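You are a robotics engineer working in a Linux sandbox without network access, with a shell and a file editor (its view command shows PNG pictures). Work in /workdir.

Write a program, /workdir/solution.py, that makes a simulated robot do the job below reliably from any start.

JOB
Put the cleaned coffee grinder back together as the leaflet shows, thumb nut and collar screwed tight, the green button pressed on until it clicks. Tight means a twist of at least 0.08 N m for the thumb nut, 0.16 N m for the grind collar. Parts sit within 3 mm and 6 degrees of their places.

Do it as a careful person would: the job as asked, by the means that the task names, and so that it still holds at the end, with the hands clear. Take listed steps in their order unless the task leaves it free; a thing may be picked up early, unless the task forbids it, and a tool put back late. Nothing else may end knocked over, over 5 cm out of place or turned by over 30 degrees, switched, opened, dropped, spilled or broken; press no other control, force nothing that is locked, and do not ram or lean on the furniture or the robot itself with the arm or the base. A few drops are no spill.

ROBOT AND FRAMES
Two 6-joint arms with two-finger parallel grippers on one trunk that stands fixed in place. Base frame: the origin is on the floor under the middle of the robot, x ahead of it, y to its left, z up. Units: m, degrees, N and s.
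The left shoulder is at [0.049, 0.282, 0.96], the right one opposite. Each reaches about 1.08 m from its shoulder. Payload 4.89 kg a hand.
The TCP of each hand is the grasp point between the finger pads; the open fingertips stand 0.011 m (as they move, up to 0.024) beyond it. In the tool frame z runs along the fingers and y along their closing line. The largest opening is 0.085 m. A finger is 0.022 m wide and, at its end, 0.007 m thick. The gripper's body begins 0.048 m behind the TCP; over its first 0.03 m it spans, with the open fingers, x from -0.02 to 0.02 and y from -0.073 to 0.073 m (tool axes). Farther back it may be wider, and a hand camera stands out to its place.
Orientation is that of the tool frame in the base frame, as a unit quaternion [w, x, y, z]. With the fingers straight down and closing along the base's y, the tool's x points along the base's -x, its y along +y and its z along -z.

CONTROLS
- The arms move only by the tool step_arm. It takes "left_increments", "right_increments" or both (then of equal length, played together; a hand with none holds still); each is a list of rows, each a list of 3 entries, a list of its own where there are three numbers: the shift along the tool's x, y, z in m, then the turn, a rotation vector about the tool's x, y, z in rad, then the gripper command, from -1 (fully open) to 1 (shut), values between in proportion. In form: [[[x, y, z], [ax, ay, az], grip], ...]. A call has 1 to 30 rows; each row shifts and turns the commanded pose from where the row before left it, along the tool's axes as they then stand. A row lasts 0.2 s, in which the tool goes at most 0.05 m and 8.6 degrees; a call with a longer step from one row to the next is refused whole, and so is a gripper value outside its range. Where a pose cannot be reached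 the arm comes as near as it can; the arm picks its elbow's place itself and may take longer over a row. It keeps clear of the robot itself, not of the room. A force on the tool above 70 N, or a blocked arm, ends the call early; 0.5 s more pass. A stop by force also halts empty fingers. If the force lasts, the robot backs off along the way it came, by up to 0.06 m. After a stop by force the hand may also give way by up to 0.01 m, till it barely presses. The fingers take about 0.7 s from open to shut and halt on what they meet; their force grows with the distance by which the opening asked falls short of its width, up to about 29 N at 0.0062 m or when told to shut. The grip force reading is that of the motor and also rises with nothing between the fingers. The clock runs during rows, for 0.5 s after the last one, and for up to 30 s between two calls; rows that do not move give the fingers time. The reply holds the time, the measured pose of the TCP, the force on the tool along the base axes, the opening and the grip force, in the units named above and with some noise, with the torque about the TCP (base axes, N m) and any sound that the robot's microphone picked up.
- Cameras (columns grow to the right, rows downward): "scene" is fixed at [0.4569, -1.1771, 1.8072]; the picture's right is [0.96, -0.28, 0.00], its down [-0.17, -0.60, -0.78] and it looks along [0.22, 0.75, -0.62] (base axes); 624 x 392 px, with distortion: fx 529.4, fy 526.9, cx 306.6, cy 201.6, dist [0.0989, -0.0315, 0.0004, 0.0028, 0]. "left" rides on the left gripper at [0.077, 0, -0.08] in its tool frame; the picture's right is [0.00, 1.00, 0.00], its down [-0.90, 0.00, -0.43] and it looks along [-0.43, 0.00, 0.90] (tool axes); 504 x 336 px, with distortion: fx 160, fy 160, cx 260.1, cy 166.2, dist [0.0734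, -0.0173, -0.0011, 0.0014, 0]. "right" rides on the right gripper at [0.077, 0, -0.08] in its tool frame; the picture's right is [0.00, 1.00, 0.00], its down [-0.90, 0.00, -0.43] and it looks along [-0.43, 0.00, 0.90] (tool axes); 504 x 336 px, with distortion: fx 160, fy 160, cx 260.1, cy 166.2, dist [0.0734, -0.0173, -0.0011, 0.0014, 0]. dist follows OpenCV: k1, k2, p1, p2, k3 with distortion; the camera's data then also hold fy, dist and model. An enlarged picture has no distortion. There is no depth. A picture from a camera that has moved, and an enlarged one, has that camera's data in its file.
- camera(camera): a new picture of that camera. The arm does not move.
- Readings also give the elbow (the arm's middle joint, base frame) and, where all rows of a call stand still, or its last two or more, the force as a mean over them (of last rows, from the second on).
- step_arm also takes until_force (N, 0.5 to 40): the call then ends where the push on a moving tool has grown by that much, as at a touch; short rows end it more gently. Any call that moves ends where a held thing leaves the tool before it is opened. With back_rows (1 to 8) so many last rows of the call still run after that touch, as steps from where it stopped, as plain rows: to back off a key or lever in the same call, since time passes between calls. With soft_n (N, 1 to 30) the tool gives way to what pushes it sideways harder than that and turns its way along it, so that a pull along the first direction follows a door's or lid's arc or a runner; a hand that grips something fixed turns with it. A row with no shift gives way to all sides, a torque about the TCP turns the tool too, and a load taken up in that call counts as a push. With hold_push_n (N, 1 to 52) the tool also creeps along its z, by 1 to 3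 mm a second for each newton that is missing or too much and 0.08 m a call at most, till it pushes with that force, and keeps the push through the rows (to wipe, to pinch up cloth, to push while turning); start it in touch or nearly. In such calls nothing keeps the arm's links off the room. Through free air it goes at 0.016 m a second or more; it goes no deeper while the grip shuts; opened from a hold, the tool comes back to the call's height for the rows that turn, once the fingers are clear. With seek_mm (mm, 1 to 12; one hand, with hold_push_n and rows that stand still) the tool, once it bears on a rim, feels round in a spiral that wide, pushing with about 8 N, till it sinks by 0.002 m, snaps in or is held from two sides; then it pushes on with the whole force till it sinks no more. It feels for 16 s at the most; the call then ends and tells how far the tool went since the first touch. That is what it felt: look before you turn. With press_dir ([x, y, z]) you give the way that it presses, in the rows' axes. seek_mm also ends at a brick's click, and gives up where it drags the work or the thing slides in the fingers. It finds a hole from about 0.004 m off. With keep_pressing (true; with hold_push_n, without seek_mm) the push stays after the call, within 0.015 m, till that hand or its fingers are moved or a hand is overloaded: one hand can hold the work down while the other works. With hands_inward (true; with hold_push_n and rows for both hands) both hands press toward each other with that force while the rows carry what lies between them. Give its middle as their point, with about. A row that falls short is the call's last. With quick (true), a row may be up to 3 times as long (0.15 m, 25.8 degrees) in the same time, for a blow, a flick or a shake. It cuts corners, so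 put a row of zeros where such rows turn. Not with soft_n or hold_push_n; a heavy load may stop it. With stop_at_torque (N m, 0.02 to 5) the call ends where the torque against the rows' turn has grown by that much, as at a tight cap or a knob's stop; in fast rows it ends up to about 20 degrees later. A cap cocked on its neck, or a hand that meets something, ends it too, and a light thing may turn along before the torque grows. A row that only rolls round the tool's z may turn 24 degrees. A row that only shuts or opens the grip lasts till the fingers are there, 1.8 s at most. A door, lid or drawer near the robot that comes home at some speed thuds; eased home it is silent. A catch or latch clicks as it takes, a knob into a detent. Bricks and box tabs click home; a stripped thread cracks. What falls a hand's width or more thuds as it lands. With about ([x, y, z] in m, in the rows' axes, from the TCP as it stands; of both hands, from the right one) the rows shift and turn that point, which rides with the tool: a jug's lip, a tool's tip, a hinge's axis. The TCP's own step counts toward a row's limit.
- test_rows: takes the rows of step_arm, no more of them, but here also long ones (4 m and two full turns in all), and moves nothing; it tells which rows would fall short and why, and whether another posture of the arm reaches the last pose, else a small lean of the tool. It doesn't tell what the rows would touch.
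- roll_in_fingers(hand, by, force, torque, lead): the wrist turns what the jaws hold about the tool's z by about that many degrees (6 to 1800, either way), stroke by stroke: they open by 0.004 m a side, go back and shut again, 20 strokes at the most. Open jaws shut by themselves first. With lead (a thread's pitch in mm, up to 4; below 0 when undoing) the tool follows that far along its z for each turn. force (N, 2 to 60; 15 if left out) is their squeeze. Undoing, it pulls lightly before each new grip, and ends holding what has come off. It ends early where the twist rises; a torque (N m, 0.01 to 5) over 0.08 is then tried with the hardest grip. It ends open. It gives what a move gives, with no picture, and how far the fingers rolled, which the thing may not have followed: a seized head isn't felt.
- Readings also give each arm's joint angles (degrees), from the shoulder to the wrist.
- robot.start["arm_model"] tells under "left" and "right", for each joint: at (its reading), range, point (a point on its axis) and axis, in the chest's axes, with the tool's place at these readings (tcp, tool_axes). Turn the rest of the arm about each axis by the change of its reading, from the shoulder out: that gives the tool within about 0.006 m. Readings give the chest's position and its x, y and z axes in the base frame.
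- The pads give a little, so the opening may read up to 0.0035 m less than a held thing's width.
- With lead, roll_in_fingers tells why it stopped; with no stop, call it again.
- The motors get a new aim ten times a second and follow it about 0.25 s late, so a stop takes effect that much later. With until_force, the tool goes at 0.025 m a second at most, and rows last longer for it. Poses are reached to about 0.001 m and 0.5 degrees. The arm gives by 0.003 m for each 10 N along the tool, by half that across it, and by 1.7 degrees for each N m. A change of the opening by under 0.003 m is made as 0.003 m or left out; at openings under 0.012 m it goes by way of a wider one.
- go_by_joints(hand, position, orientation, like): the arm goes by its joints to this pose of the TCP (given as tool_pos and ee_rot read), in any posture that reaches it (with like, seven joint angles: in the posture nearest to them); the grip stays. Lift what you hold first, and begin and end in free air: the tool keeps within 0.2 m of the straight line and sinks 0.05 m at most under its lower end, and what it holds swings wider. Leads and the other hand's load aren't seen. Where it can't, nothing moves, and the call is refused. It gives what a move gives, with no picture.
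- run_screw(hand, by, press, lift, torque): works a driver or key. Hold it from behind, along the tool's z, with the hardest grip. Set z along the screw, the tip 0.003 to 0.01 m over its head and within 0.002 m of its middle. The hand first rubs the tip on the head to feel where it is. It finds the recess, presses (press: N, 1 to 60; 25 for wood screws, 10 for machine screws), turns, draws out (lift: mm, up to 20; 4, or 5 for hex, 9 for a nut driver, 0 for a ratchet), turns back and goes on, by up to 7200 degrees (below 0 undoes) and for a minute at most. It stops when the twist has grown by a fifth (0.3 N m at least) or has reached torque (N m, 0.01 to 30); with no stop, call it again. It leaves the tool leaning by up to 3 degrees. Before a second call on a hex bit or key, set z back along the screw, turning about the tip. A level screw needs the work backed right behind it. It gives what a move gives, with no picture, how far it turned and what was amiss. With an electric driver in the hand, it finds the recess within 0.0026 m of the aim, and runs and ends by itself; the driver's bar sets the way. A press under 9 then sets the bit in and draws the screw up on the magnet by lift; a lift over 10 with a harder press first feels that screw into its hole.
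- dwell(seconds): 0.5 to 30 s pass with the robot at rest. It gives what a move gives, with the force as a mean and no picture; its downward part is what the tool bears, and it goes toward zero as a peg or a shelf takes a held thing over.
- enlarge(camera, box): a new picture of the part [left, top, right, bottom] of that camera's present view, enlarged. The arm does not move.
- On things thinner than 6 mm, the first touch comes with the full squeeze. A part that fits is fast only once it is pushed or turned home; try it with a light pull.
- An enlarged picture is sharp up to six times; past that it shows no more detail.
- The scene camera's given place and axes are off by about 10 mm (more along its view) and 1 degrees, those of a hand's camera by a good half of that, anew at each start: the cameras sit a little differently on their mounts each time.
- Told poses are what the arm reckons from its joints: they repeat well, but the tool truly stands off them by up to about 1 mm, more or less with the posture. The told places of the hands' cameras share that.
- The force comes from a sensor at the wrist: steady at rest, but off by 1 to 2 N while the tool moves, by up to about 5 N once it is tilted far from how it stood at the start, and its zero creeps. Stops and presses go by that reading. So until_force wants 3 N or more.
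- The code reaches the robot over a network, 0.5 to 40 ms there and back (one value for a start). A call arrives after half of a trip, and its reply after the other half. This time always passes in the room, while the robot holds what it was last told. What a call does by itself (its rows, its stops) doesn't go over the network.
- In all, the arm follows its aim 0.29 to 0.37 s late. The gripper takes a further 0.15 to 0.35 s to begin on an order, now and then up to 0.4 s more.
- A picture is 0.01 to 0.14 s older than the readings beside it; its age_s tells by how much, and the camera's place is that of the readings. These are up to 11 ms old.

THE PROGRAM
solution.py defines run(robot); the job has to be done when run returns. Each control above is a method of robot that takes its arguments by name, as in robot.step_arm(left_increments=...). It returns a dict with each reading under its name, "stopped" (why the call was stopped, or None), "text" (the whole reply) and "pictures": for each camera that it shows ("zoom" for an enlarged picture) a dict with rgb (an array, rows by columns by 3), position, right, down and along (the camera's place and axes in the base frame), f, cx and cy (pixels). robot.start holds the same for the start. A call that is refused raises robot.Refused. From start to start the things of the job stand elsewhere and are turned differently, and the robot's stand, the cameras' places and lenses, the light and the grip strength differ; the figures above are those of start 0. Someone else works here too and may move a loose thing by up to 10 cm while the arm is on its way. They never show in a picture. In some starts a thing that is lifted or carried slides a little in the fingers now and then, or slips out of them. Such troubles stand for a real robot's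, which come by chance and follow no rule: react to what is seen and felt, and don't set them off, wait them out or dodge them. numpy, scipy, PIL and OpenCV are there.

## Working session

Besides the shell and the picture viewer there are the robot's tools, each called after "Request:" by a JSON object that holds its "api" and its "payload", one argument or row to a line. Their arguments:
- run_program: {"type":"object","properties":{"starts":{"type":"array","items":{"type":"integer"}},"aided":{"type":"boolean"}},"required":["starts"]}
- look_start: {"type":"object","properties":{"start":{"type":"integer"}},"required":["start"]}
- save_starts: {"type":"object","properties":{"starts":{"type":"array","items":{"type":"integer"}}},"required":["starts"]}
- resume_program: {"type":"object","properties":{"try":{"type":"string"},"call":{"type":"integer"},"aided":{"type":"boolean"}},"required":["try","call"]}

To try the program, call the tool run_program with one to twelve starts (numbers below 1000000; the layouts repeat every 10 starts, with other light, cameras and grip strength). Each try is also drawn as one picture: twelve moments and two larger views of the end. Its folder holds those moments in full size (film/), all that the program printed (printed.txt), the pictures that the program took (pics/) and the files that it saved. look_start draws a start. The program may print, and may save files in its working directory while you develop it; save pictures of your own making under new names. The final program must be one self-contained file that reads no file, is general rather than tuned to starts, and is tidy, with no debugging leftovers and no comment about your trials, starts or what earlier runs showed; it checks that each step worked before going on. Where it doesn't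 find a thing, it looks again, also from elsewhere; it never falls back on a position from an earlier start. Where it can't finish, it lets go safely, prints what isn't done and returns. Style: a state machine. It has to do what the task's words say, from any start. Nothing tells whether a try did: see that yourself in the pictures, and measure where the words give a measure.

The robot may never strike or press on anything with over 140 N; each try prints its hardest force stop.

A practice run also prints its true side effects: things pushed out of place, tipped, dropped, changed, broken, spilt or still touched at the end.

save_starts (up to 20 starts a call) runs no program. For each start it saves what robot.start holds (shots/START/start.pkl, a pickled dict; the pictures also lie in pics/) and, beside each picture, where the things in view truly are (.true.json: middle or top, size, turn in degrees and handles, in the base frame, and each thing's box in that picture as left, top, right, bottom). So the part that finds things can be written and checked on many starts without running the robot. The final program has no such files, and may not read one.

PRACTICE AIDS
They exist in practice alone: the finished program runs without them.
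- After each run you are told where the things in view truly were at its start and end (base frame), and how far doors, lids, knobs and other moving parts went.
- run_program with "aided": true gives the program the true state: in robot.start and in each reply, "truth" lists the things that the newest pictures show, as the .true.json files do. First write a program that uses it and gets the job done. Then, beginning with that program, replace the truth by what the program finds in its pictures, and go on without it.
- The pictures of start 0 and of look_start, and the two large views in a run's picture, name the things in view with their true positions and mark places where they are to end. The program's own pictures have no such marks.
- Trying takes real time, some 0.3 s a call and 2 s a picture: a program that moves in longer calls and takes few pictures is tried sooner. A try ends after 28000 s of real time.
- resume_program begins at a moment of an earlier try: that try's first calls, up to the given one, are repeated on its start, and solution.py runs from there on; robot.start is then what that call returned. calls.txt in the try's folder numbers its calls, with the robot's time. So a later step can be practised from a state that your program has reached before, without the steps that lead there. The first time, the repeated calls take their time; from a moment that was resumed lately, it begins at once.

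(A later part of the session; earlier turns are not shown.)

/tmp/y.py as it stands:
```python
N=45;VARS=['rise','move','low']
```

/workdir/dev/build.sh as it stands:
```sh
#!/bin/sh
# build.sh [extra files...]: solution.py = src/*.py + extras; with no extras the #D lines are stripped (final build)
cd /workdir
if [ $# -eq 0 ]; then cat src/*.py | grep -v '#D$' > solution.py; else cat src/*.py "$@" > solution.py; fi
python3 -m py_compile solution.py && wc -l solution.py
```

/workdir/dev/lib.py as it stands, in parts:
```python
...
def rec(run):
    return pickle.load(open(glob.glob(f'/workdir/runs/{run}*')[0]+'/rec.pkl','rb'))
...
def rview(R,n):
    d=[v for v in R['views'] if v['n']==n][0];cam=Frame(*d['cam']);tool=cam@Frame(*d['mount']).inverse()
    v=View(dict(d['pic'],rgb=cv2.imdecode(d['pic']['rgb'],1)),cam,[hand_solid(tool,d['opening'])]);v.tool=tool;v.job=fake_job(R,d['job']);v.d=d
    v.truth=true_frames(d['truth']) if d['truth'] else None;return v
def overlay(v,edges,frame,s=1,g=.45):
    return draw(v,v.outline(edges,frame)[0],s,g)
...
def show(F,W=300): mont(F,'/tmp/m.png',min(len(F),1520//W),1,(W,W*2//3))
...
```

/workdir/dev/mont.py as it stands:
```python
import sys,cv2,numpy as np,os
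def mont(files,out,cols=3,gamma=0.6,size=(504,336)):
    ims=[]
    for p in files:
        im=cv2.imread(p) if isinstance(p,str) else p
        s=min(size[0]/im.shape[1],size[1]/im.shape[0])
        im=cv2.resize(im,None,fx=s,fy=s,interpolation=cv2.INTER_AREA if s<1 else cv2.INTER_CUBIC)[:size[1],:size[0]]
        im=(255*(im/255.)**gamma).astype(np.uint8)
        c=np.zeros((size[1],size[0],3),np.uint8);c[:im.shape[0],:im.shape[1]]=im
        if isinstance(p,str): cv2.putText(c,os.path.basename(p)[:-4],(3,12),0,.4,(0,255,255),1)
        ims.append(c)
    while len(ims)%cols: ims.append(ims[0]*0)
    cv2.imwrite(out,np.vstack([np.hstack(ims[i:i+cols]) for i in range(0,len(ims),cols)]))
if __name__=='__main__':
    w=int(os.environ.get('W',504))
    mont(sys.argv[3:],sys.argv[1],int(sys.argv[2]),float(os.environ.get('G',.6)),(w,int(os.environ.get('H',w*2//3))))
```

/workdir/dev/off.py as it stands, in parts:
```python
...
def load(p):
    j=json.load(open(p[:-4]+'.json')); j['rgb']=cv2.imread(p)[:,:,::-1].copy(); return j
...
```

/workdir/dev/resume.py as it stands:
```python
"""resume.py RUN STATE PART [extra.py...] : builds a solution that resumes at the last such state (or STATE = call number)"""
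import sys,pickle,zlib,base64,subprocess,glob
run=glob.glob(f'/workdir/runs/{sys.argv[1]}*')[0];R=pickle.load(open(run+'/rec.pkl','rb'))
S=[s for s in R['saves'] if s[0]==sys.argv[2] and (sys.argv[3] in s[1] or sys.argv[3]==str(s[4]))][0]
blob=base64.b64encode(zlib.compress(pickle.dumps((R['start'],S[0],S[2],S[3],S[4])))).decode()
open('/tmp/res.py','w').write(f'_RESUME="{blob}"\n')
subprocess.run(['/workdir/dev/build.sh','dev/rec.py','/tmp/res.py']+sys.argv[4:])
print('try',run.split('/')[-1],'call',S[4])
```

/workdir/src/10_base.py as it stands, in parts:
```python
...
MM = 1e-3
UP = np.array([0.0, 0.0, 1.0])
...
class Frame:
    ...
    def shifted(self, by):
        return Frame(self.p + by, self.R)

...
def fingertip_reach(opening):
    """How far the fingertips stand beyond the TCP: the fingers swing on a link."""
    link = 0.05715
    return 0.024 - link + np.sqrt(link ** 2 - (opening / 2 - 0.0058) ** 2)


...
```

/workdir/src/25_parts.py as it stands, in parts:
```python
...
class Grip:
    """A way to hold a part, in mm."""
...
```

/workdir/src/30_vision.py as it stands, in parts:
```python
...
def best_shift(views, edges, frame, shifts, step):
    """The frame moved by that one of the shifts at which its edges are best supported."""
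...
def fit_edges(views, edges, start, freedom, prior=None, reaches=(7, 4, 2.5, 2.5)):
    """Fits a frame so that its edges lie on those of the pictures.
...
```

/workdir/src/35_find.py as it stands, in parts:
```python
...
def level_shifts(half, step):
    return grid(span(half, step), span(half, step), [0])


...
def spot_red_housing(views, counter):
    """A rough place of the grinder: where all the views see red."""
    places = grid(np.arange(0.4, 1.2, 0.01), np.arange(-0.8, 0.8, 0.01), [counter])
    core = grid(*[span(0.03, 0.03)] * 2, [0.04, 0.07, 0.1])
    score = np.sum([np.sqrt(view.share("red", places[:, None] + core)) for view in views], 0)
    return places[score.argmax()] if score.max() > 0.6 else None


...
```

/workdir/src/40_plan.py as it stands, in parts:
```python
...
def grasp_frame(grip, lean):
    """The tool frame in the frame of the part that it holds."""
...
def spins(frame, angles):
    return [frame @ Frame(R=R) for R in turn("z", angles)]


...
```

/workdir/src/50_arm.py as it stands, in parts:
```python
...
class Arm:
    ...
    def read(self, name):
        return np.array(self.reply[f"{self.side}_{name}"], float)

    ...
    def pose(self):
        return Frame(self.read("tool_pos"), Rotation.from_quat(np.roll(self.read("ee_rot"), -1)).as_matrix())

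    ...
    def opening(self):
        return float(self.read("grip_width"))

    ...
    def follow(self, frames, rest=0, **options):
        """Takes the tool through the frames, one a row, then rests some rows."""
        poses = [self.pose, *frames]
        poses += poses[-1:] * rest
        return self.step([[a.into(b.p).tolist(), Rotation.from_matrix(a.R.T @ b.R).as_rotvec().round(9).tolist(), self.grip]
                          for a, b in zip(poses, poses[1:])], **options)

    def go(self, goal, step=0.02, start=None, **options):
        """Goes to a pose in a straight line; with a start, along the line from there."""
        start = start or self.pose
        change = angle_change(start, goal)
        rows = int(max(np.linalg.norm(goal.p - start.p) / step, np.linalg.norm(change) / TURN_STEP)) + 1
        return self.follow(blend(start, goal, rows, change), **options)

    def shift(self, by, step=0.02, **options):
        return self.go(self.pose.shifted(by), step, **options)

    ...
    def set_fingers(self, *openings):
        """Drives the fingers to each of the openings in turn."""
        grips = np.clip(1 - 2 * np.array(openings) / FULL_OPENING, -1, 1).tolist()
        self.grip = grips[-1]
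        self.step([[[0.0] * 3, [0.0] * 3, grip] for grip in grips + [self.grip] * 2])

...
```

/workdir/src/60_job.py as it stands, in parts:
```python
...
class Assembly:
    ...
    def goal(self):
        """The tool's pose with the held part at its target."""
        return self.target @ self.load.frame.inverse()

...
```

Request:
{"api": "resume_program", "payload": {
  "try": "029_start49",
  "call": 312,
  "aided": true
}}

```text
start 49: the program ran to its end; ended at 1141 s after 264 calls; force stops 0; side effects: none; picture: runs/031_start49/film.png
truly, at the start (base frame, m): grinder body middle [0.864, 0.03, 0.917], turned 59.0 degrees; paddle wheel middle [0.645, 0.296, 0.828], turned -55.0 degrees; cone burr middle [0.717, 0.486, 0.831], turned -46.0 degrees; ring burr middle [0.726, 0.236, 0.835], turned 75.0 degrees; gasket middle [0.851, 0.297, 0.827], turned 149.0 degrees; bean hopper middle [0.703, -0.193, 0.864], turned 165.0 degrees; finger guard middle [0.802, 0.373, 0.849], turned 90.0 degrees; hopper lid middle [0.698, -0.476, 0.836], turned -121.0 degrees; grounds cup middle [0.867, 0.196, 0.857], turned 35.0 degrees; thumb nut middle [0.683, -0.318, 0.829], turned -105.0 degrees; grind collar middle [0.956, 0.346, 0.847], turned 174.0 degrees; start button middle [0.661, 0.105, 0.829], turned 74.0 degrees
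truly, at the end (base frame, m): grinder body middle [0.805, 0.077, 0.917], turned 29.0 degrees; gasket middle [0.854, 0.294, 0.827], turned 146.0 degrees; bean hopper middle [0.703, -0.193, 0.864], turned 165.0 degrees; finger guard middle [0.802, 0.373, 0.849], turned 90.0 degrees; hopper lid middle [0.698, -0.476, 0.836], turned -121.0 degrees; grounds cup middle [0.831, 0.029, 0.871], turned 13.0 degrees; grind collar middle [0.956, 0.346, 0.847], turned 174.0 degrees; start button middle [0.89, 0.031, 0.844], turned 66.0 degrees; top workshop drawer middle [0.715, 0.465, 0.693], slid to 0.0 (shut 0.0, open 0.306); top plan drawer middle [0.719, 0.045, 0.693], slid to 0.0 (shut 0.0, open 0.306); third workshop drawer middle [0.715, 0.465, 0.513], slid to 0.0 (shut 0.0, open 0.306)
truly, parts that move: top workshop drawer slides from 0 (shut) to 306 (open) mm: 0 at the start, 0 to 0 on the way, 0 at the end; top plan drawer slides from 0 (shut) to 306 (open) mm: 0 at the start, 0 to 0 on the way, 0 at the end; third workshop drawer slides from 0 (shut) to 306 (open) mm: 0 at the start, 0 to 0 on the way, 0 at the end; third plan drawer slides from 0 (shut) to 306 (open) mm: 0 at the start, 0 to 0 on the way, 0 at the end
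last  calls 576 time 1141.1 cpu 1
```

```bash
cd /workdir; sed 's/  */ /g; s/| free.*//' runs/031_start49/log.txt | cut -c1-150 | head -70
```

```text
0 rise [314] 36.8 2.4 [ 1.3 0.2 18.2] 0 0 | up 36.8 2.2 [ 1. 0.4 18.8] 0 30 
1 move [320] 35.6 2.7 [-0.2 -0.1 19.3] 0 1 | up 35.6 3.1 [-0.4 0.3 19.3] 0 31 
2 low [326] 34.8 3.7 [ 0. 0.7 18.2] 0 0 | up 34.8 3.0 [-0.4 -0.2 17.4] 0 29 
3 rise [332] 34.8 3.4 [-0.3 0.8 18.4] 0 0 | up 34.8 3.0 [-0.7 0.9 18.5] 0 30 
4 move [338] 36.0 2.8 [-0.1 0.2 18.9] 0 0 | up 36.0 2.6 [-0.3 0.1 20. ] 0 31 
5 low [344] 36.0 3.7 [ 0.1 0.2 17. ] 0 0 | up 36.0 2.2 [ 0.4 0.3 17.4] 0 29 
6 rise [350] 36.0 2.5 [ 0.2 0.2 18.8] 0 0 | [351] stop: row 2 (left hand): the held thing left the tool
up 35.6 2.2 [ 0.3 0.3 20.2] 0 5 
7 move [356] 35.2 1.7 [ 0.2 0.1 19.1] 0 0 | up 35.2 3.2 [ 0.6 0.7 19.4] 0 30 
8 low [362] 36.8 3.2 [ 0.8 0.7 16.9] 0 0 | up 36.8 2.5 [ 0.5 0. 17.9] 0 29 
9 rise [368] 34.8 3.1 [-0.4 -0.3 18. ] 0 0 | up 34.8 2.9 [ 0.5 -0.1 18.6] 0 31 
10 move [374] 37.2 2.4 [-0.5 0.9 20.7] 1 -1 | [375] stop: row 2 (left hand): the held thing left the tool
up 36.0 2.6 [ 0.3 -0.1 20.8] 1 5 
11 low [380] 36.4 2.5 [ 0.3 0.2 17.2] 0 0 | up 36.4 2.8 [ 0.2 0.1 17.5] 0 29 
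12 rise [386] 34.0 3.1 [ 0.2 -0.2 18.8] 0 0 | up 34.0 3.7 [-0.1 -0.2 19.6] 0 30 
 [392] stop: row 8 (left hand): the held thing left the tool
13 move [392] 36.4 0.9 [ 1.1 0.3 19. ] 0 0 | UPSET open 70.4 0.1 [ 1.1 0.3 20. ] 0 0 | lifted 70.4 0.1 [ 1.2 0.2 39.5] 0 0
14 low [396] 32.4 0.2 [-0.3 0.7 18.3] 0 0 | UPSET open 70.0 0.0 [-0.2 -0.3 17.9] 0 0 | lifted 70.0 0.2 [-0.5 -0.5 37.5] 0 0
15 rise [400] 34.8 3.4 [ 0.3 0.2 18.6] 0 0 | up 34.4 3.6 [-0.1 0.4 18.7] 0 30 
16 move [406] 37.2 1.2 [ 0.2 0.1 19. ] 0 0 | up 37.2 2.5 [-0.2 0. 21. ] 0 29 
17 low [412] 36.4 2.8 [-0.6 0.3 17.2] 0 0 | up 36.4 3.0 [-0.2 0.3 17.5] 0 29 
18 rise [418] 35.2 3.5 [-0.1 0. 18.9] 0 0 | up 35.2 2.6 [-0.2 -0.1 18.9] 0 30 
19 move [424] 36.0 2.3 [ 0.2 0.1 18.9] 0 0 | up 36.0 2.9 [-0.2 -0. 19.3] 0 30 
20 low [430] 36.4 2.8 [-0.5 0.6 17. ] 0 0 | up 36.4 2.6 [-1. -0.2 17.3] 0 29 
21 rise [436] 35.2 2.2 [-0.1 0.4 18.6] 0 0 | up 35.2 2.6 [-0.1 0.3 18.5] 0 30 
22 move [442] 36.8 3.0 [-0.8 0.6 19.1] 0 0 | up 36.8 2.3 [-0.7 0.6 22.8] 0 26 
23 low [448] 35.2 3.1 [-0.1 0.8 17.7] 0 0 | up 35.2 3.0 [ 0.3 0.4 18.2] 0 28 
24 rise [454] 36.0 2.8 [-0.1 0.1 18.1] 0 0 | up 36.0 3.4 [-0.1 -0.1 18.6] 0 31 
25 move [460] 35.6 2.9 [ 0.5 0.4 18.9] 0 0 | up 35.6 3.3 [ 0.3 0.3 18.8] 0 30 
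26 low [466] 36.0 3.6 [-0.1 0.7 17. ] 0 0 | up 36.0 2.8 [ 0.1 0.5 17.7] 0 29 
27 rise [472] 34.8 2.9 [ 0.2 0.7 18. ] 0 0 | up 34.8 3.2 [ 0.2 0.6 19.1] 0 30 
28 move [478] 35.6 2.8 [ 0.3 0.4 19.2] 0 1 | up 35.6 2.8 [ 0.4 0.4 18.8] 0 30 
29 low [484] 36.8 2.8 [ 0.5 0.2 18. ] 0 0 | up 36.4 2.4 [ 0.4 0.2 17.4] 0 29 
30 rise [490] 35.6 3.0 [ 1. 0.2 18. ] 0 0 | up 35.6 2.9 [ 1.1 0.1 19.1] 0 30 
31 move [496] 34.8 3.4 [-0.5 0.4 18.8] 0 0 | up 34.8 2.8 [-0.3 0.4 18.8] 0 31 
32 low [502] 36.0 3.6 [-0.3 -0. 16.8] 0 0 | up 36.0 2.6 [-0.4 0.1 18. ] 0 29 
33 rise [508] 35.2 3.6 [-0.2 0. 17.8] 0 0 | up 35.2 3.1 [-0.5 -0.1 18.4] 0 30 
34 move [514] 35.2 3.7 [-0.4 -0.1 18.1] 0 1 | up 35.2 2.8 [-0.3 -0.2 18.6] 0 31 
35 low [520] 36.8 3.1 [-0.5 -0.3 16.7] 0 0 | up 36.8 3.3 [-0.3 0.1 17.1] 0 29 
36 rise [526] 34.8 3.7 [ 0.3 -0.3 20.3] 0 0 | up 34.8 3.4 [ 0.8 0.5 20. ] 0 29 
37 move [532] 36.0 2.6 [-0.7 0.6 18.5] 0 0 | up 36.0 3.4 [-0.8 0.3 20. ] 0 29 
38 low [538] 36.4 3.2 [-0.5 -0.3 16.8] 0 0 | up 36.4 1.9 [-0.5 0.6 18. ] 0 29 
39 rise [544] 35.6 3.0 [-0.3 0.7 18.5] 0 0 | up 35.6 2.9 [-0.4 0.6 18.5] 0 30 
40 move [550] 37.2 3.0 [ 0.8 0.1 18.1] 0 0 | up 38.0 3.1 [ 0.6 0.1 22.1] 0 27 
41 low [556] 36.8 3.0 [ 0.2 -0.2 17.9] 0 0 | up 36.4 2.4 [ 0.1 -0.2 17.9] 0 29 
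 [562] stop: row 12 (left hand): the held thing left the tool
42 rise [562] 36.4 2.6 [-0.2 0. 19.6] 0 0 | UPSET open 70.8 0.1 [-0.1 -0.1 18.4] 0 0 | lifted 70.8 0.1 [ 0. -0.2 38.4] 0 0
43 move [566] 36.4 3.0 [ 0. 0.6 18.8] 0 0 | up 36.0 1.6 [-0.5 0.7 19.8] 0 29 
44 low [572] 37.6 1.8 [ 0. 0.3 16.9] 0 0 | up 37.6 1.3 [-0.1 0.3 20.2] 0 27 
```

```bash
cd /workdir; cat > dev/x_gasket.py <<'E'
def _HOOK(job):
    arm,part,grip=job.arm,job.part,job.move.grip
    T=lambda: job.robot.truth['gasket']
    def st(tag,end='\n'):
        t=T();print(tag,round(arm.opening/MM,1),arm.read('grasp_force'),round((t['centre'][2]-arm.pose.p[2]-z0[0])/MM,1),t['tilt'],end=end)
    z0=[0]
    for k in range(N):
        w,lean=VARS[k%len(VARS)]
        f=Frame(np.r_[T()['centre'][:2],job.room.counter]);goal=f@grasp_frame(Grip(w,0),lean)
        arm.go(goal.shifted(.015*UP),.02);arm.go(goal.shifted(-10*MM*UP),.002,until_force=3)
        arm.shift((fingertip_reach(w*MM)-fingertip_reach(grip.wide))*UP*np.cos(np.radians(lean)));z0[0]=.8275-arm.pose.p[2]
        arm.set_fingers(*np.linspace(52,w,int((52-w)/3.4)+1)*MM);st(f'{w} {lean}',' | ')
        if arm.reply['stopped'] or arm.opening>w*MM+.004 or arm.read('grasp_force')<.4:
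            arm.set_fingers(grip.wide);st('UPSET open',' | ');arm.shift(.02*UP,.005,rest=1);st('lifted')
            if T()['foot_top_z'][0]>.824: return
            continue
        low=arm.pose
        arm.shift(.03*UP,.005,rest=1,until_force=10);st('up',' | ')
        P=arm.pose;arm.follow([P.shifted(UP*d) for d in (.04,.08,.08,.04,0)],rest=20);st('held',' | ')
        arm.go(low.shifted(4*MM*UP),.005);arm.set_fingers(grip.wide);arm.shift(.015*UP,.01);print()
        if T()['foot_top_z'][0]>.824 or T()['tilt']>5: return
E
echo "N=42;VARS=[(w,l) for l in (0,20) for w in (39,41,43)]" > /tmp/y.py; python3 dev/resume.py 029_start49 grasp gasket dev/x_gasket.py /tmp/y.py
```

```text
1937 solution.py
try 029_start49 call 312
```

Request:
{"api": "resume_program", "payload": {
  "try": "029_start49",
  "call": 312,
  "aided": true
}}

```text
start 49: the program ran to its end; ended at 1472 s after 375 calls; force stops 0; side effects: none; picture: runs/032_start49/film.png
truly, at the start (base frame, m): grinder body middle [0.864, 0.03, 0.917], turned 59.0 degrees; paddle wheel middle [0.645, 0.296, 0.828], turned -55.0 degrees; cone burr middle [0.717, 0.486, 0.831], turned -46.0 degrees; ring burr middle [0.726, 0.236, 0.835], turned 75.0 degrees; gasket middle [0.851, 0.297, 0.827], turned 149.0 degrees; bean hopper middle [0.703, -0.193, 0.864], turned 165.0 degrees; finger guard middle [0.802, 0.373, 0.849], turned 90.0 degrees; hopper lid middle [0.698, -0.476, 0.836], turned -121.0 degrees; grounds cup middle [0.867, 0.196, 0.857], turned 35.0 degrees; thumb nut middle [0.683, -0.318, 0.829], turned -105.0 degrees; grind collar middle [0.956, 0.346, 0.847], turned 174.0 degrees; start button middle [0.661, 0.105, 0.829], turned 74.0 degrees
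truly, at the end (base frame, m): grinder body middle [0.805, 0.077, 0.917], turned 29.0 degrees; gasket middle [0.86, 0.325, 0.827], turned 146.0 degrees; bean hopper middle [0.703, -0.193, 0.864], turned 165.0 degrees; finger guard middle [0.802, 0.373, 0.849], turned 90.0 degrees; hopper lid middle [0.698, -0.476, 0.836], turned -121.0 degrees; grounds cup middle [0.831, 0.029, 0.871], turned 13.0 degrees; grind collar middle [0.956, 0.346, 0.847], turned 174.0 degrees; start button middle [0.89, 0.031, 0.844], turned 66.0 degrees; top workshop drawer middle [0.715, 0.465, 0.693], slid to 0.0 (shut 0.0, open 0.306); top plan drawer middle [0.719, 0.045, 0.693], slid to 0.0 (shut 0.0, open 0.306); third workshop drawer middle [0.715, 0.465, 0.513], slid to 0.0 (shut 0.0, open 0.306)
truly, parts that move: top workshop drawer slides from 0 (shut) to 306 (open) mm: 0 at the start, 0 to 0 on the way, 0 at the end; top plan drawer slides from 0 (shut) to 306 (open) mm: 0 at the start, 0 to 0 on the way, 0 at the end; third workshop drawer slides from 0 (shut) to 306 (open) mm: 0 at the start, 0 to 0 on the way, 0 at the end; third plan drawer slides from 0 (shut) to 306 (open) mm: 0 at the start, 0 to 0 on the way, 0 at the end
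last  calls 687 time 1472.0 cpu 1
```

```bash
cd /workdir; grep -v 'touch$' runs/032_start49/log.txt | sed -z 's/ *\[[0-9]*\] stop: row [0-9]* (left hand): the held thing left the tool\n/ LEFT /g' | sed 's/  */ /g' | sort -s -k2,2n -k1,1n | cut -c1-150 | head -70
```

```text
39 0 39.2 1.4 0.7 0 | up 39.2 2.0 -0.3 0 | held 39.2 1.4 0.6 0 | 
39 0 40.8 2.9 0.7 0 | up 39.2 0.1 -30.5 0 | held 39.2 0.2 -30.1 0 | 
39 0 39.2 2.2 -0.1 0 | up 38.4 1.9 -2.9 0 | held 38.0 0.1 -31.0 0 | 
39 0 39.2 0.8 0.2 0 | up 39.2 1.4 -3.7 0 | [480] >> heard: thud
39 0 39.6 2.2 0.4 0 | up 38.8 0.0 -30.6 0 | held 38.8 0.1 -30.1 0 | 
39 0 40.0 1.5 0.4 0 | up 40.0 1.4 -3.5 0 | held 39.2 0.0 -30.8 0 | 
39 0 38.8 1.8 0.2 0 | up 38.8 1.9 -4.1 0 | LEFT held 37.6 0.1 -30.1 0 | 
41 0 40.0 1.6 0.6 0 | up 39.2 0.1 -12.5 6 | held 39.6 0.0 -30.7 0 | 
41 0 40.4 2.8 0.3 0 | up 40.4 1.5 -2.6 0 | held 40.0 0.1 -30.8 0 | 
41 0 42.0 2.5 0.3 0 | up 40.8 0.1 -23.5 14 | held 40.8 0.2 -30.4 0 | 
41 0 40.0 1.8 0.9 0 | up 40.0 1.9 0.7 0 | held 40.0 1.6 0.9 0 | 
41 0 37.2 11.8 0.0 0 | LEFT up 41.6 2.0 -3.4 0 | held 41.2 0.7 -11.2 0 | 
41 0 40.4 1.6 -0.5 0 | up 40.4 1.7 -0.5 0 | held 40.0 1.6 -2.0 0 | 
41 0 40.8 2.2 -0.3 0 | up 39.6 0.0 -30.8 0 | held 39.6 0.0 -31.1 0 | 
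43 0 44.0 2.2 0.0 0 | up 43.2 0.0 -30.9 0 | held 42.8 0.1 -31.0 0 | 
43 0 44.0 2.0 0.1 0 | up 43.6 0.0 -31.1 0 | held 43.6 0.0 -31.2 0 | 
43 0 43.6 2.3 0.8 0 | up 42.8 0.1 -30.0 0 | held 42.8 0.0 -30.1 0 | 
43 0 43.6 0.9 -0.1 0 | up 43.2 0.1 -31.2 0 | held 43.2 0.1 -31.2 0 | 
43 0 44.4 2.2 -0.2 0 | up 43.6 0.0 -31.7 0 | held 43.6 0.1 -31.3 0 | 
43 0 44.0 1.5 0.1 0 | up 44.0 2.1 -8.4 0 | held 43.6 0.0 -31.0 0 | 
43 0 43.6 1.6 0.4 0 | up 43.2 0.1 -30.8 0 | held 43.2 0.0 -30.5 0 | 
39 20 37.6 2.9 0.2 0 | up 38.4 2.0 -8.2 1 | held 38.4 2.0 -8.5 1 | 
39 20 40.0 1.1 0.7 0 | up 40.0 1.6 -9.1 0 | held 40.0 1.6 -9.0 0 | 
39 20 37.2 2.3 -0.8 0 | up 37.2 2.3 -0.1 0 | held 37.2 2.3 0.0 0 | 
39 20 40.0 1.6 0.6 0 | up 40.4 0.1 -30.2 0 | held 40.4 0.1 -30.3 0 | 
39 20 40.8 2.0 0.7 0 | up 39.6 1.5 -9.1 0 | held 39.6 1.6 -9.1 0 | 
39 20 36.8 2.0 0.4 0 | up 37.2 2.4 -4.0 0 | held 37.2 2.1 -4.5 0 | 
39 20 37.6 3.1 0.3 0 | up 37.2 1.6 -4.5 0 | held 37.6 1.7 -5.2 0 | 
41 20 41.2 2.3 -0.4 0 | up 40.8 1.3 -5.8 0 | held 40.8 1.4 -10.0 0 | 
41 20 40.0 1.9 -0.2 0 | up 40.0 2.4 -3.9 0 | held 40.0 1.1 -4.7 0 | 
41 20 40.8 3.1 -0.0 0 | up 40.0 0.0 -30.4 0 | held 40.0 0.0 -31.0 0 | 
41 20 40.4 2.1 -0.7 0 | up 40.0 1.9 -7.0 0 | held 40.0 1.5 -7.4 0 | 
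41 20 42.4 1.2 0.6 0 | up 42.0 0.1 -30.1 0 | held 42.0 0.1 -30.3 0 | 
41 20 40.0 1.3 0.2 0 | up 40.0 1.5 -2.4 0 | held 40.0 1.0 -4.9 0 | 
41 20 42.4 3.7 -1.4 0 | LEFT up 40.8 1.8 -2.4 0 | held 40.4 2.5 -3.4 0 | 
43 20 44.0 2.0 0.1 0 | up 44.0 0.4 -6.5 1 | held 43.2 0.0 -30.8 0 | 
43 20 44.0 1.7 -0.2 0 | up 43.2 0.0 -30.3 0 | held 43.2 0.0 -30.8 0 | 
43 20 43.6 1.1 0.2 0 | up 43.6 1.2 -6.2 0 | held 43.2 0.2 -30.5 0 | 
43 20 43.2 2.7 0.2 0 | up 42.4 0.0 -30.8 0 | held 42.4 0.0 -30.6 0 | 
43 20 44.4 0.3 -0.4 0 | UPSET open 66.0 0.0 -1.4 0 | lifted 66.0 0.0 -21.4 0
43 20 44.4 1.9 0.1 0 | up 43.6 0.1 -30.8 0 | held 43.6 0.1 -31.1 0 | 
43 20 43.6 2.2 0.3 0 | up 42.8 0.0 -30.8 0 | held 42.8 0.0 -30.3 0 | 
held 38.8 0.1 -30.6 0 | 
```

```bash
cd /workdir; for r in 021 022 023; do echo == $r; grep -v 'touch$' runs/${r}_start3/log.txt | sed 's/  */ /g' | cut -c1-130 | tail -12; done
```

```text
== 021
 back 0.0341 3.6 [-0.06 0.24 21.3 ] 0 33 [-0.4 0.1 1. ]
 open 0.0588 0.1 [-0.06 -0.05 22.4 ] 0 0 [-0.05 -0.29 0.67]
trial 0 1.5 18.1
 shut 0.0123 37.8 [ -0.67 -17.66 20.54] 1 0 [ 0.25 -0.3 0.81]
 lift 0.0123 38.4 [ 0.17 -17.46 20.23] 1 34 [-0.1 0.3 0. ]
 back 0.0123 37.2 [ 0.08 -17.6 20.7 ] 1 34 [-0.1 -0.1 0.7]
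 open 0.0224 0.1 [ -0.67 -23.67 20.14] 2 2 [ 0.39 -0.39 0.82]
trial 8 1.5 18.1
 shut 0.0123 23.1 [ 0.42 -18.31 19.9 ] 2 0 [-0.04 -0.4 1.1 ]
 lift 0.0123 22.6 [ -0.31 -17.8 19.9 ] 2 34 [ 0.5 -0.9 0.2]
 back 0.0123 22.8 [ -0.5 -18.41 19.59] 2 34 [ 0.2 -0.2 0.6]
 open 0.0216 0.0 [ 0.29 -23.11 19.6 ] 2 2 [-0.04 -0.33 0.85]
== 022
41 0 0 42.8 3.3 z17 F1.1 | 40.8 2.0 z24 F-0.2 | 39.3 0.0 z28 F1.4 |
41 1 0 42.8 2.3 z18 F1.0 | 41.6 0.0 z52 F0.0 | 41.6 0.1 z28 F1.1 |
38 1 0 38.7 3.6 z17 F1.4 | 38.4 2.6 z20 F0.2 | 38.4 1.6 z20 F1.4 |
41 0 1 41.6 2.6 z20 F0.8 | 40.4 0.9 z23 F0.7 | 40.8 1.3 z22 F0.9 |
41 1 1 39.3 3.6 z19 F1.8 | 38.7 1.8 z24 F0.6 | 42.0 0.5 z23 F0.9 |
38 1 1 37.2 2.9 z19 F2.2 | 36.8 2.7 z20 F0.3 | 36.8 3.1 z21 F0.8 |
41 0 0 42.0 2.1 z17 F1.1 | 41.6 1.9 z25 F0.4 | 40.8 0.3 z28 F1.7 |
41 1 0 40.8 1.1 z18 F1.0 | 40.4 1.2 z20 F0.2 | 40.4 1.9 z20 F1.5 |
38 1 0 37.2 2.3 z17 F0.9 | 37.2 2.6 z18 F0.6 | 37.2 2.3 z18 F1.0 |
41 0 1 41.6 0.9 z20 F1.3 | 40.8 0.1 z52 F0.3 | 41.2 0.2 z30 F0.8 |
41 1 1 41.2 1.2 z20 F0.6 | 41.6 0.4 z25 F0.3 | 41.2 1.3 z26 F0.6 |
38 1 1 36.0 3.4 z20 F1.3 | 38.4 2.5 z23 F0.1 | 38.4 2.1 z22 F2.2 |
== 023
35 0 0 35.6 3.2 z18 F1.4 | 35.6 3.4 z19 F0.1 | 35.6 3.2 z19 F0.7 |
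35 1 0 34.5 3.8 z18 F2.1 | 34.5 4.0 z19 F0.4 | 34.5 3.9 z19 F0.9 |
30 1 0 30.8 6.3 z18 F1.5 | 30.8 6.1 z18 F0.2 | 30.8 6.4 z18 F0.8 |
35 0 1 33.1 4.8 z20 F2.3 | 33.1 4.4 z21 F0.4 | 33.1 4.6 z21 F0.3 |
35 1 1 34.8 3.9 z20 F1.3 | 34.8 4.1 z20 F0.5 | 34.8 3.8 z21 F0.9 |
30 1 1 30.0 8.0 z20 F1.5 | 30.0 7.7 z20 F0.1 | 30.0 7.4 z21 F0.9 |
35 0 0 35.6 3.8 z17 F2.2 | 35.6 2.9 z17 F0.4 | 35.6 3.3 z18 F1.0 |
35 1 0 34.1 3.2 z17 F0.7 | 34.1 3.8 z18 F0.3 | 34.1 3.7 z18 F1.1 |
30 1 0 30.0 7.6 z19 F2.5 | 30.0 6.9 z20 F0.0 | 30.0 7.4 z19 F1.5 |
35 0 1 35.6 2.9 z21 F2.3 | 35.6 3.2 z21 F0.6 | 35.6 2.8 z20 F1.0 |
35 1 1 34.1 3.7 z20 F1.9 | 34.1 3.9 z22 F0.3 | 34.1 3.4 z21 F1.1 |
30 1 1 30.0 7.6 z21 F1.3 | 30.0 7.2 z21 F0.2 | 30.0 7.8 z21 F0.7 |
```

```bash
cd /workdir
cd dev; ./py <<'E'
import lib
lib.print=lambda *a,**k:None
for d in sorted(glob.glob('/workdir/runs/029_*')):
    R=pickle.load(open(d+'/rec.pkl','rb'));A=[a for a in R['views'] if a['state'].startswith('survey')]
    for i in range(0,len(A),4):
        V=[rview(R,a['n']) for a in A[i:i+4]];T=V[-1].truth['body'];near=spot_red_housing(V[:2],.822);room=V[-1].job.room
        f,q=fit_edges(V[2:],room.edges,T,(5,5,5,0,0,3))
        print(d[-2:],A[i]['n'],(near-T.p)/MM,'rough',round(best_shift(V[2:],room.edges,T,level_shifts(.01,5*MM),5*MM)[1],2),'q',round(q,2),(f.p-T.p)/MM,'wrong q',[round(fit_edges(V[2:],room.edges,best_shift(V[2:],room.edges,g,level_shifts(.01,2*MM),2*MM)[0],(5,5,5,0,0,3))[1],2) for g in spins(T,[15,90,180])])
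        if d[-2:]=='42' and i==4: F=[overlay(v,room.edges,f) for v in V[2:]]
        if d[-2:]=='42' and i==8: F+=[overlay(v,room.edges,f) for v in V[:2]]
show(F,380)
E
```

```text
40 7 [-22.49   1.74   0.  ] rough 0.66 q 0.79 [ 0.27 -1.15 -0.76] wrong q [0.49, 0.6, 0.68]
41 7 [-18.98  -9.6    0.  ] rough 0.69 q 0.84 [-0.11 -0.03 -0.17] wrong q [0.47, 0.61, 0.72]
41 69 [-28.98  -9.6    0.  ] rough 0.65 q 0.79 [-0.04  0.22 -0.12] wrong q [0.48, 0.61, 0.71]
42 7 [-29.85   1.49   0.  ] rough 0.52 q 0.71 [ 0.8  -1.69 -0.54] wrong q [0.42, 0.58, 0.64]
42 210 [ 3.22 -3.82  0.  ] rough 0.47 q 0.52 [ 0.3  -2.05 -0.03] wrong q [0.38, 0.48, 0.49]
42 216 [-6.78  6.18  0.  ] rough 0.42 q 0.4 [ 0.17 -2.31  0.43] wrong q [0.33, 0.39, 0.36]
42 222 [-16.78 -13.82   0.  ] rough 0.53 q 0.72 [-0.09 -1.93  0.06] wrong q [0.43, 0.55, 0.64]
43 7 [-15.61  -2.43   0.  ] rough 0.63 q 0.78 [ 0.18 -1.26  0.05] wrong q [0.48, 0.61, 0.66]
44 7 [-32.61   1.43   0.  ] rough 0.59 q 0.67 [-0.87 -0.77  0.56] wrong q [0.39, 0.53, 0.57]
45 7 [-15.39  -2.57   0.  ] rough 0.69 q 0.77 [ 0.33  0.34 -0.37] wrong q [0.47, 0.58, 0.59]
46 7 [-23.54  17.73   0.  ] rough 0.68 q 0.76 [0.12 0.55 0.46] wrong q [0.49, 0.58, 0.66]
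46 44 [-18.95   6.47   0.  ] rough 0.7 q 0.79 [0.25 0.64 0.28] wrong q [0.5, 0.59, 0.67]
46 406 [-18.95  25.47   0.  ] rough 0.45 q 0.55 [0.23 0.1  0.28] wrong q [0.31, 0.44, 0.5]
46 412 [21.05 -4.53  0.  ] rough 0.36 q 0.41 [-0.04  0.55  0.19] wrong q [0.28, 0.31, 0.37]
46 418 [-28.95  15.47   0.  ] rough 0.54 q 0.66 [ 0.17 -0.05  0.47] wrong q [0.51, 0.57, 0.57]
47 7 [-37.51 -10.26   0.  ] rough 0.61 q 0.79 [-0.18  1.22 -0.95] wrong q [0.42, 0.61, 0.66]
48 7 [-19.22  10.18   0.  ] rough 0.71 q 0.86 [-0.55 -0.04 -0.34] wrong q [0.52, 0.61, 0.67]
49 7 [-19.71 -10.6    0.  ] rough 0.62 q 0.68 [0.67 0.01 0.19] wrong q [0.4, 0.55, 0.55]
49 44 [-30.49  19.64   0.  ] rough 0.69 q 0.76 [-0.06  0.28  0.39] wrong q [0.48, 0.6, 0.61]
49 274 [-25.61  18.02   0.  ] rough 0.63 q 0.71 [-0.25  0.16  0.4 ] wrong q [0.47, 0.53, 0.62]
```

View /tmp/m.png

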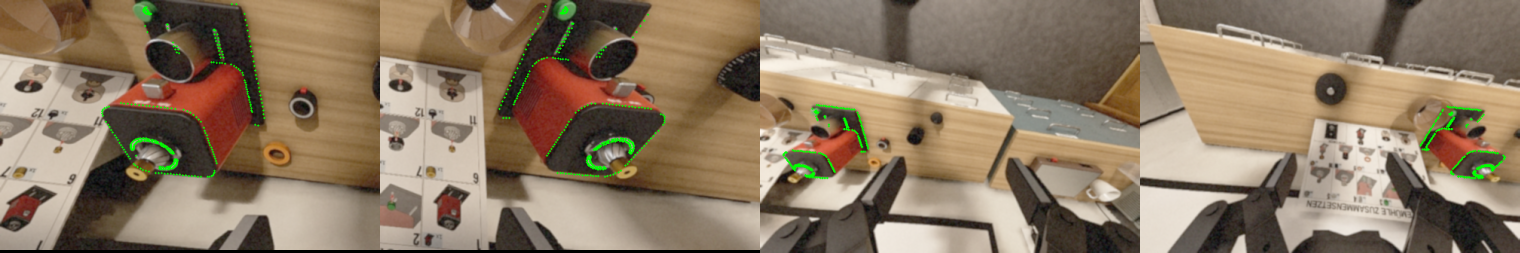

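```bash
cd /workdir; dev/lg 029_start46 '==== finger guard' 40; for s in 40 43 44; do grep -c recover runs/029_start$s/log.txt; done
```

```text
[373] plan ==== finger guard left [135. 10. 0.] 14 1.63 None
[373] approach seen finger guard [-0.69 -0.12] 0.9
[377] grasp width 0.0139 32.5 [-1.26 0.93 0.89] [ 0.07 -0.22 0.18]
[380] carry [381] align grinder [-0.17 0.26 -0.11] 0.06 0.88
 in hand [-0.46 0.2 0.6 ] 0.0 0.95
 down [ 0.58 0.06 -0.17] [-1.3 0.6 1.6]
[387] release [389] check sits [ 0.64 0.29 -0.87] 0.0 0.76 True
 truth xy [0.19 0.5 ] z [197. 252.] tilt 0 yaw -91 body [0.783, 0.077] -64.0
[390] plan ==== hopper lid right [-127.5 30. 0. ] 21 1.26 None
[390] approach seen hopper lid [ 0.17 -0.67] 0.85
[395] grasp width 0.0218 32.5 [-0.39 0. 0.16] [0.28 0. 0.89]
[398] carry [399] stop: row 5 (right hand): the held thing left the tool
 [399] >> heard: thud
hopper lid: it slipped out of the fingers
[399] recover [400] survey grinder scores [(0.25), (0.24), (0.06), (0.06)] 0.29 [ 18. -25. 0.]
[409] survey grinder scores [(0.05), (0.01), (-0.01), (-0.02)] 0.06 [-20. 5. 0.]
[415] survey grinder scores [(0.39), (0.32), (0.22), (0.21)] 0.37 [ 30. -15. 0.]
[421] search seen hopper lid [ 0.4 -0.43] 0.87
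[432] plan ==== hopper lid right [-127.5 30. 0. ] 21 1.27 None
[432] approach seen hopper lid [ 0.09 -0.1 ] 0.88
[437] grasp width 0.0218 32.8 [-0.22 0.28 -0.15] [ 0.43 -0.41 0.8 ]
[440] carry [441] align grinder [-0.19 -0.35 -0.1 ] 0.67 0.82
 in hand [-0.36 0.47 0.03] 0.0 0.74
 down [-0.45 0.66 1.52] [-0.3 0.8 1.1]
[446] release [448] check sits [-0.49 0.08 -0.65] 0.0 0.95 True
 truth xy [0.19 0.5 ] z [268. 297.] tilt 0 yaw -9 body [0.783, 0.077] -64.0
[449] plan [449] finish The grinder is put together.
0
0
0
```

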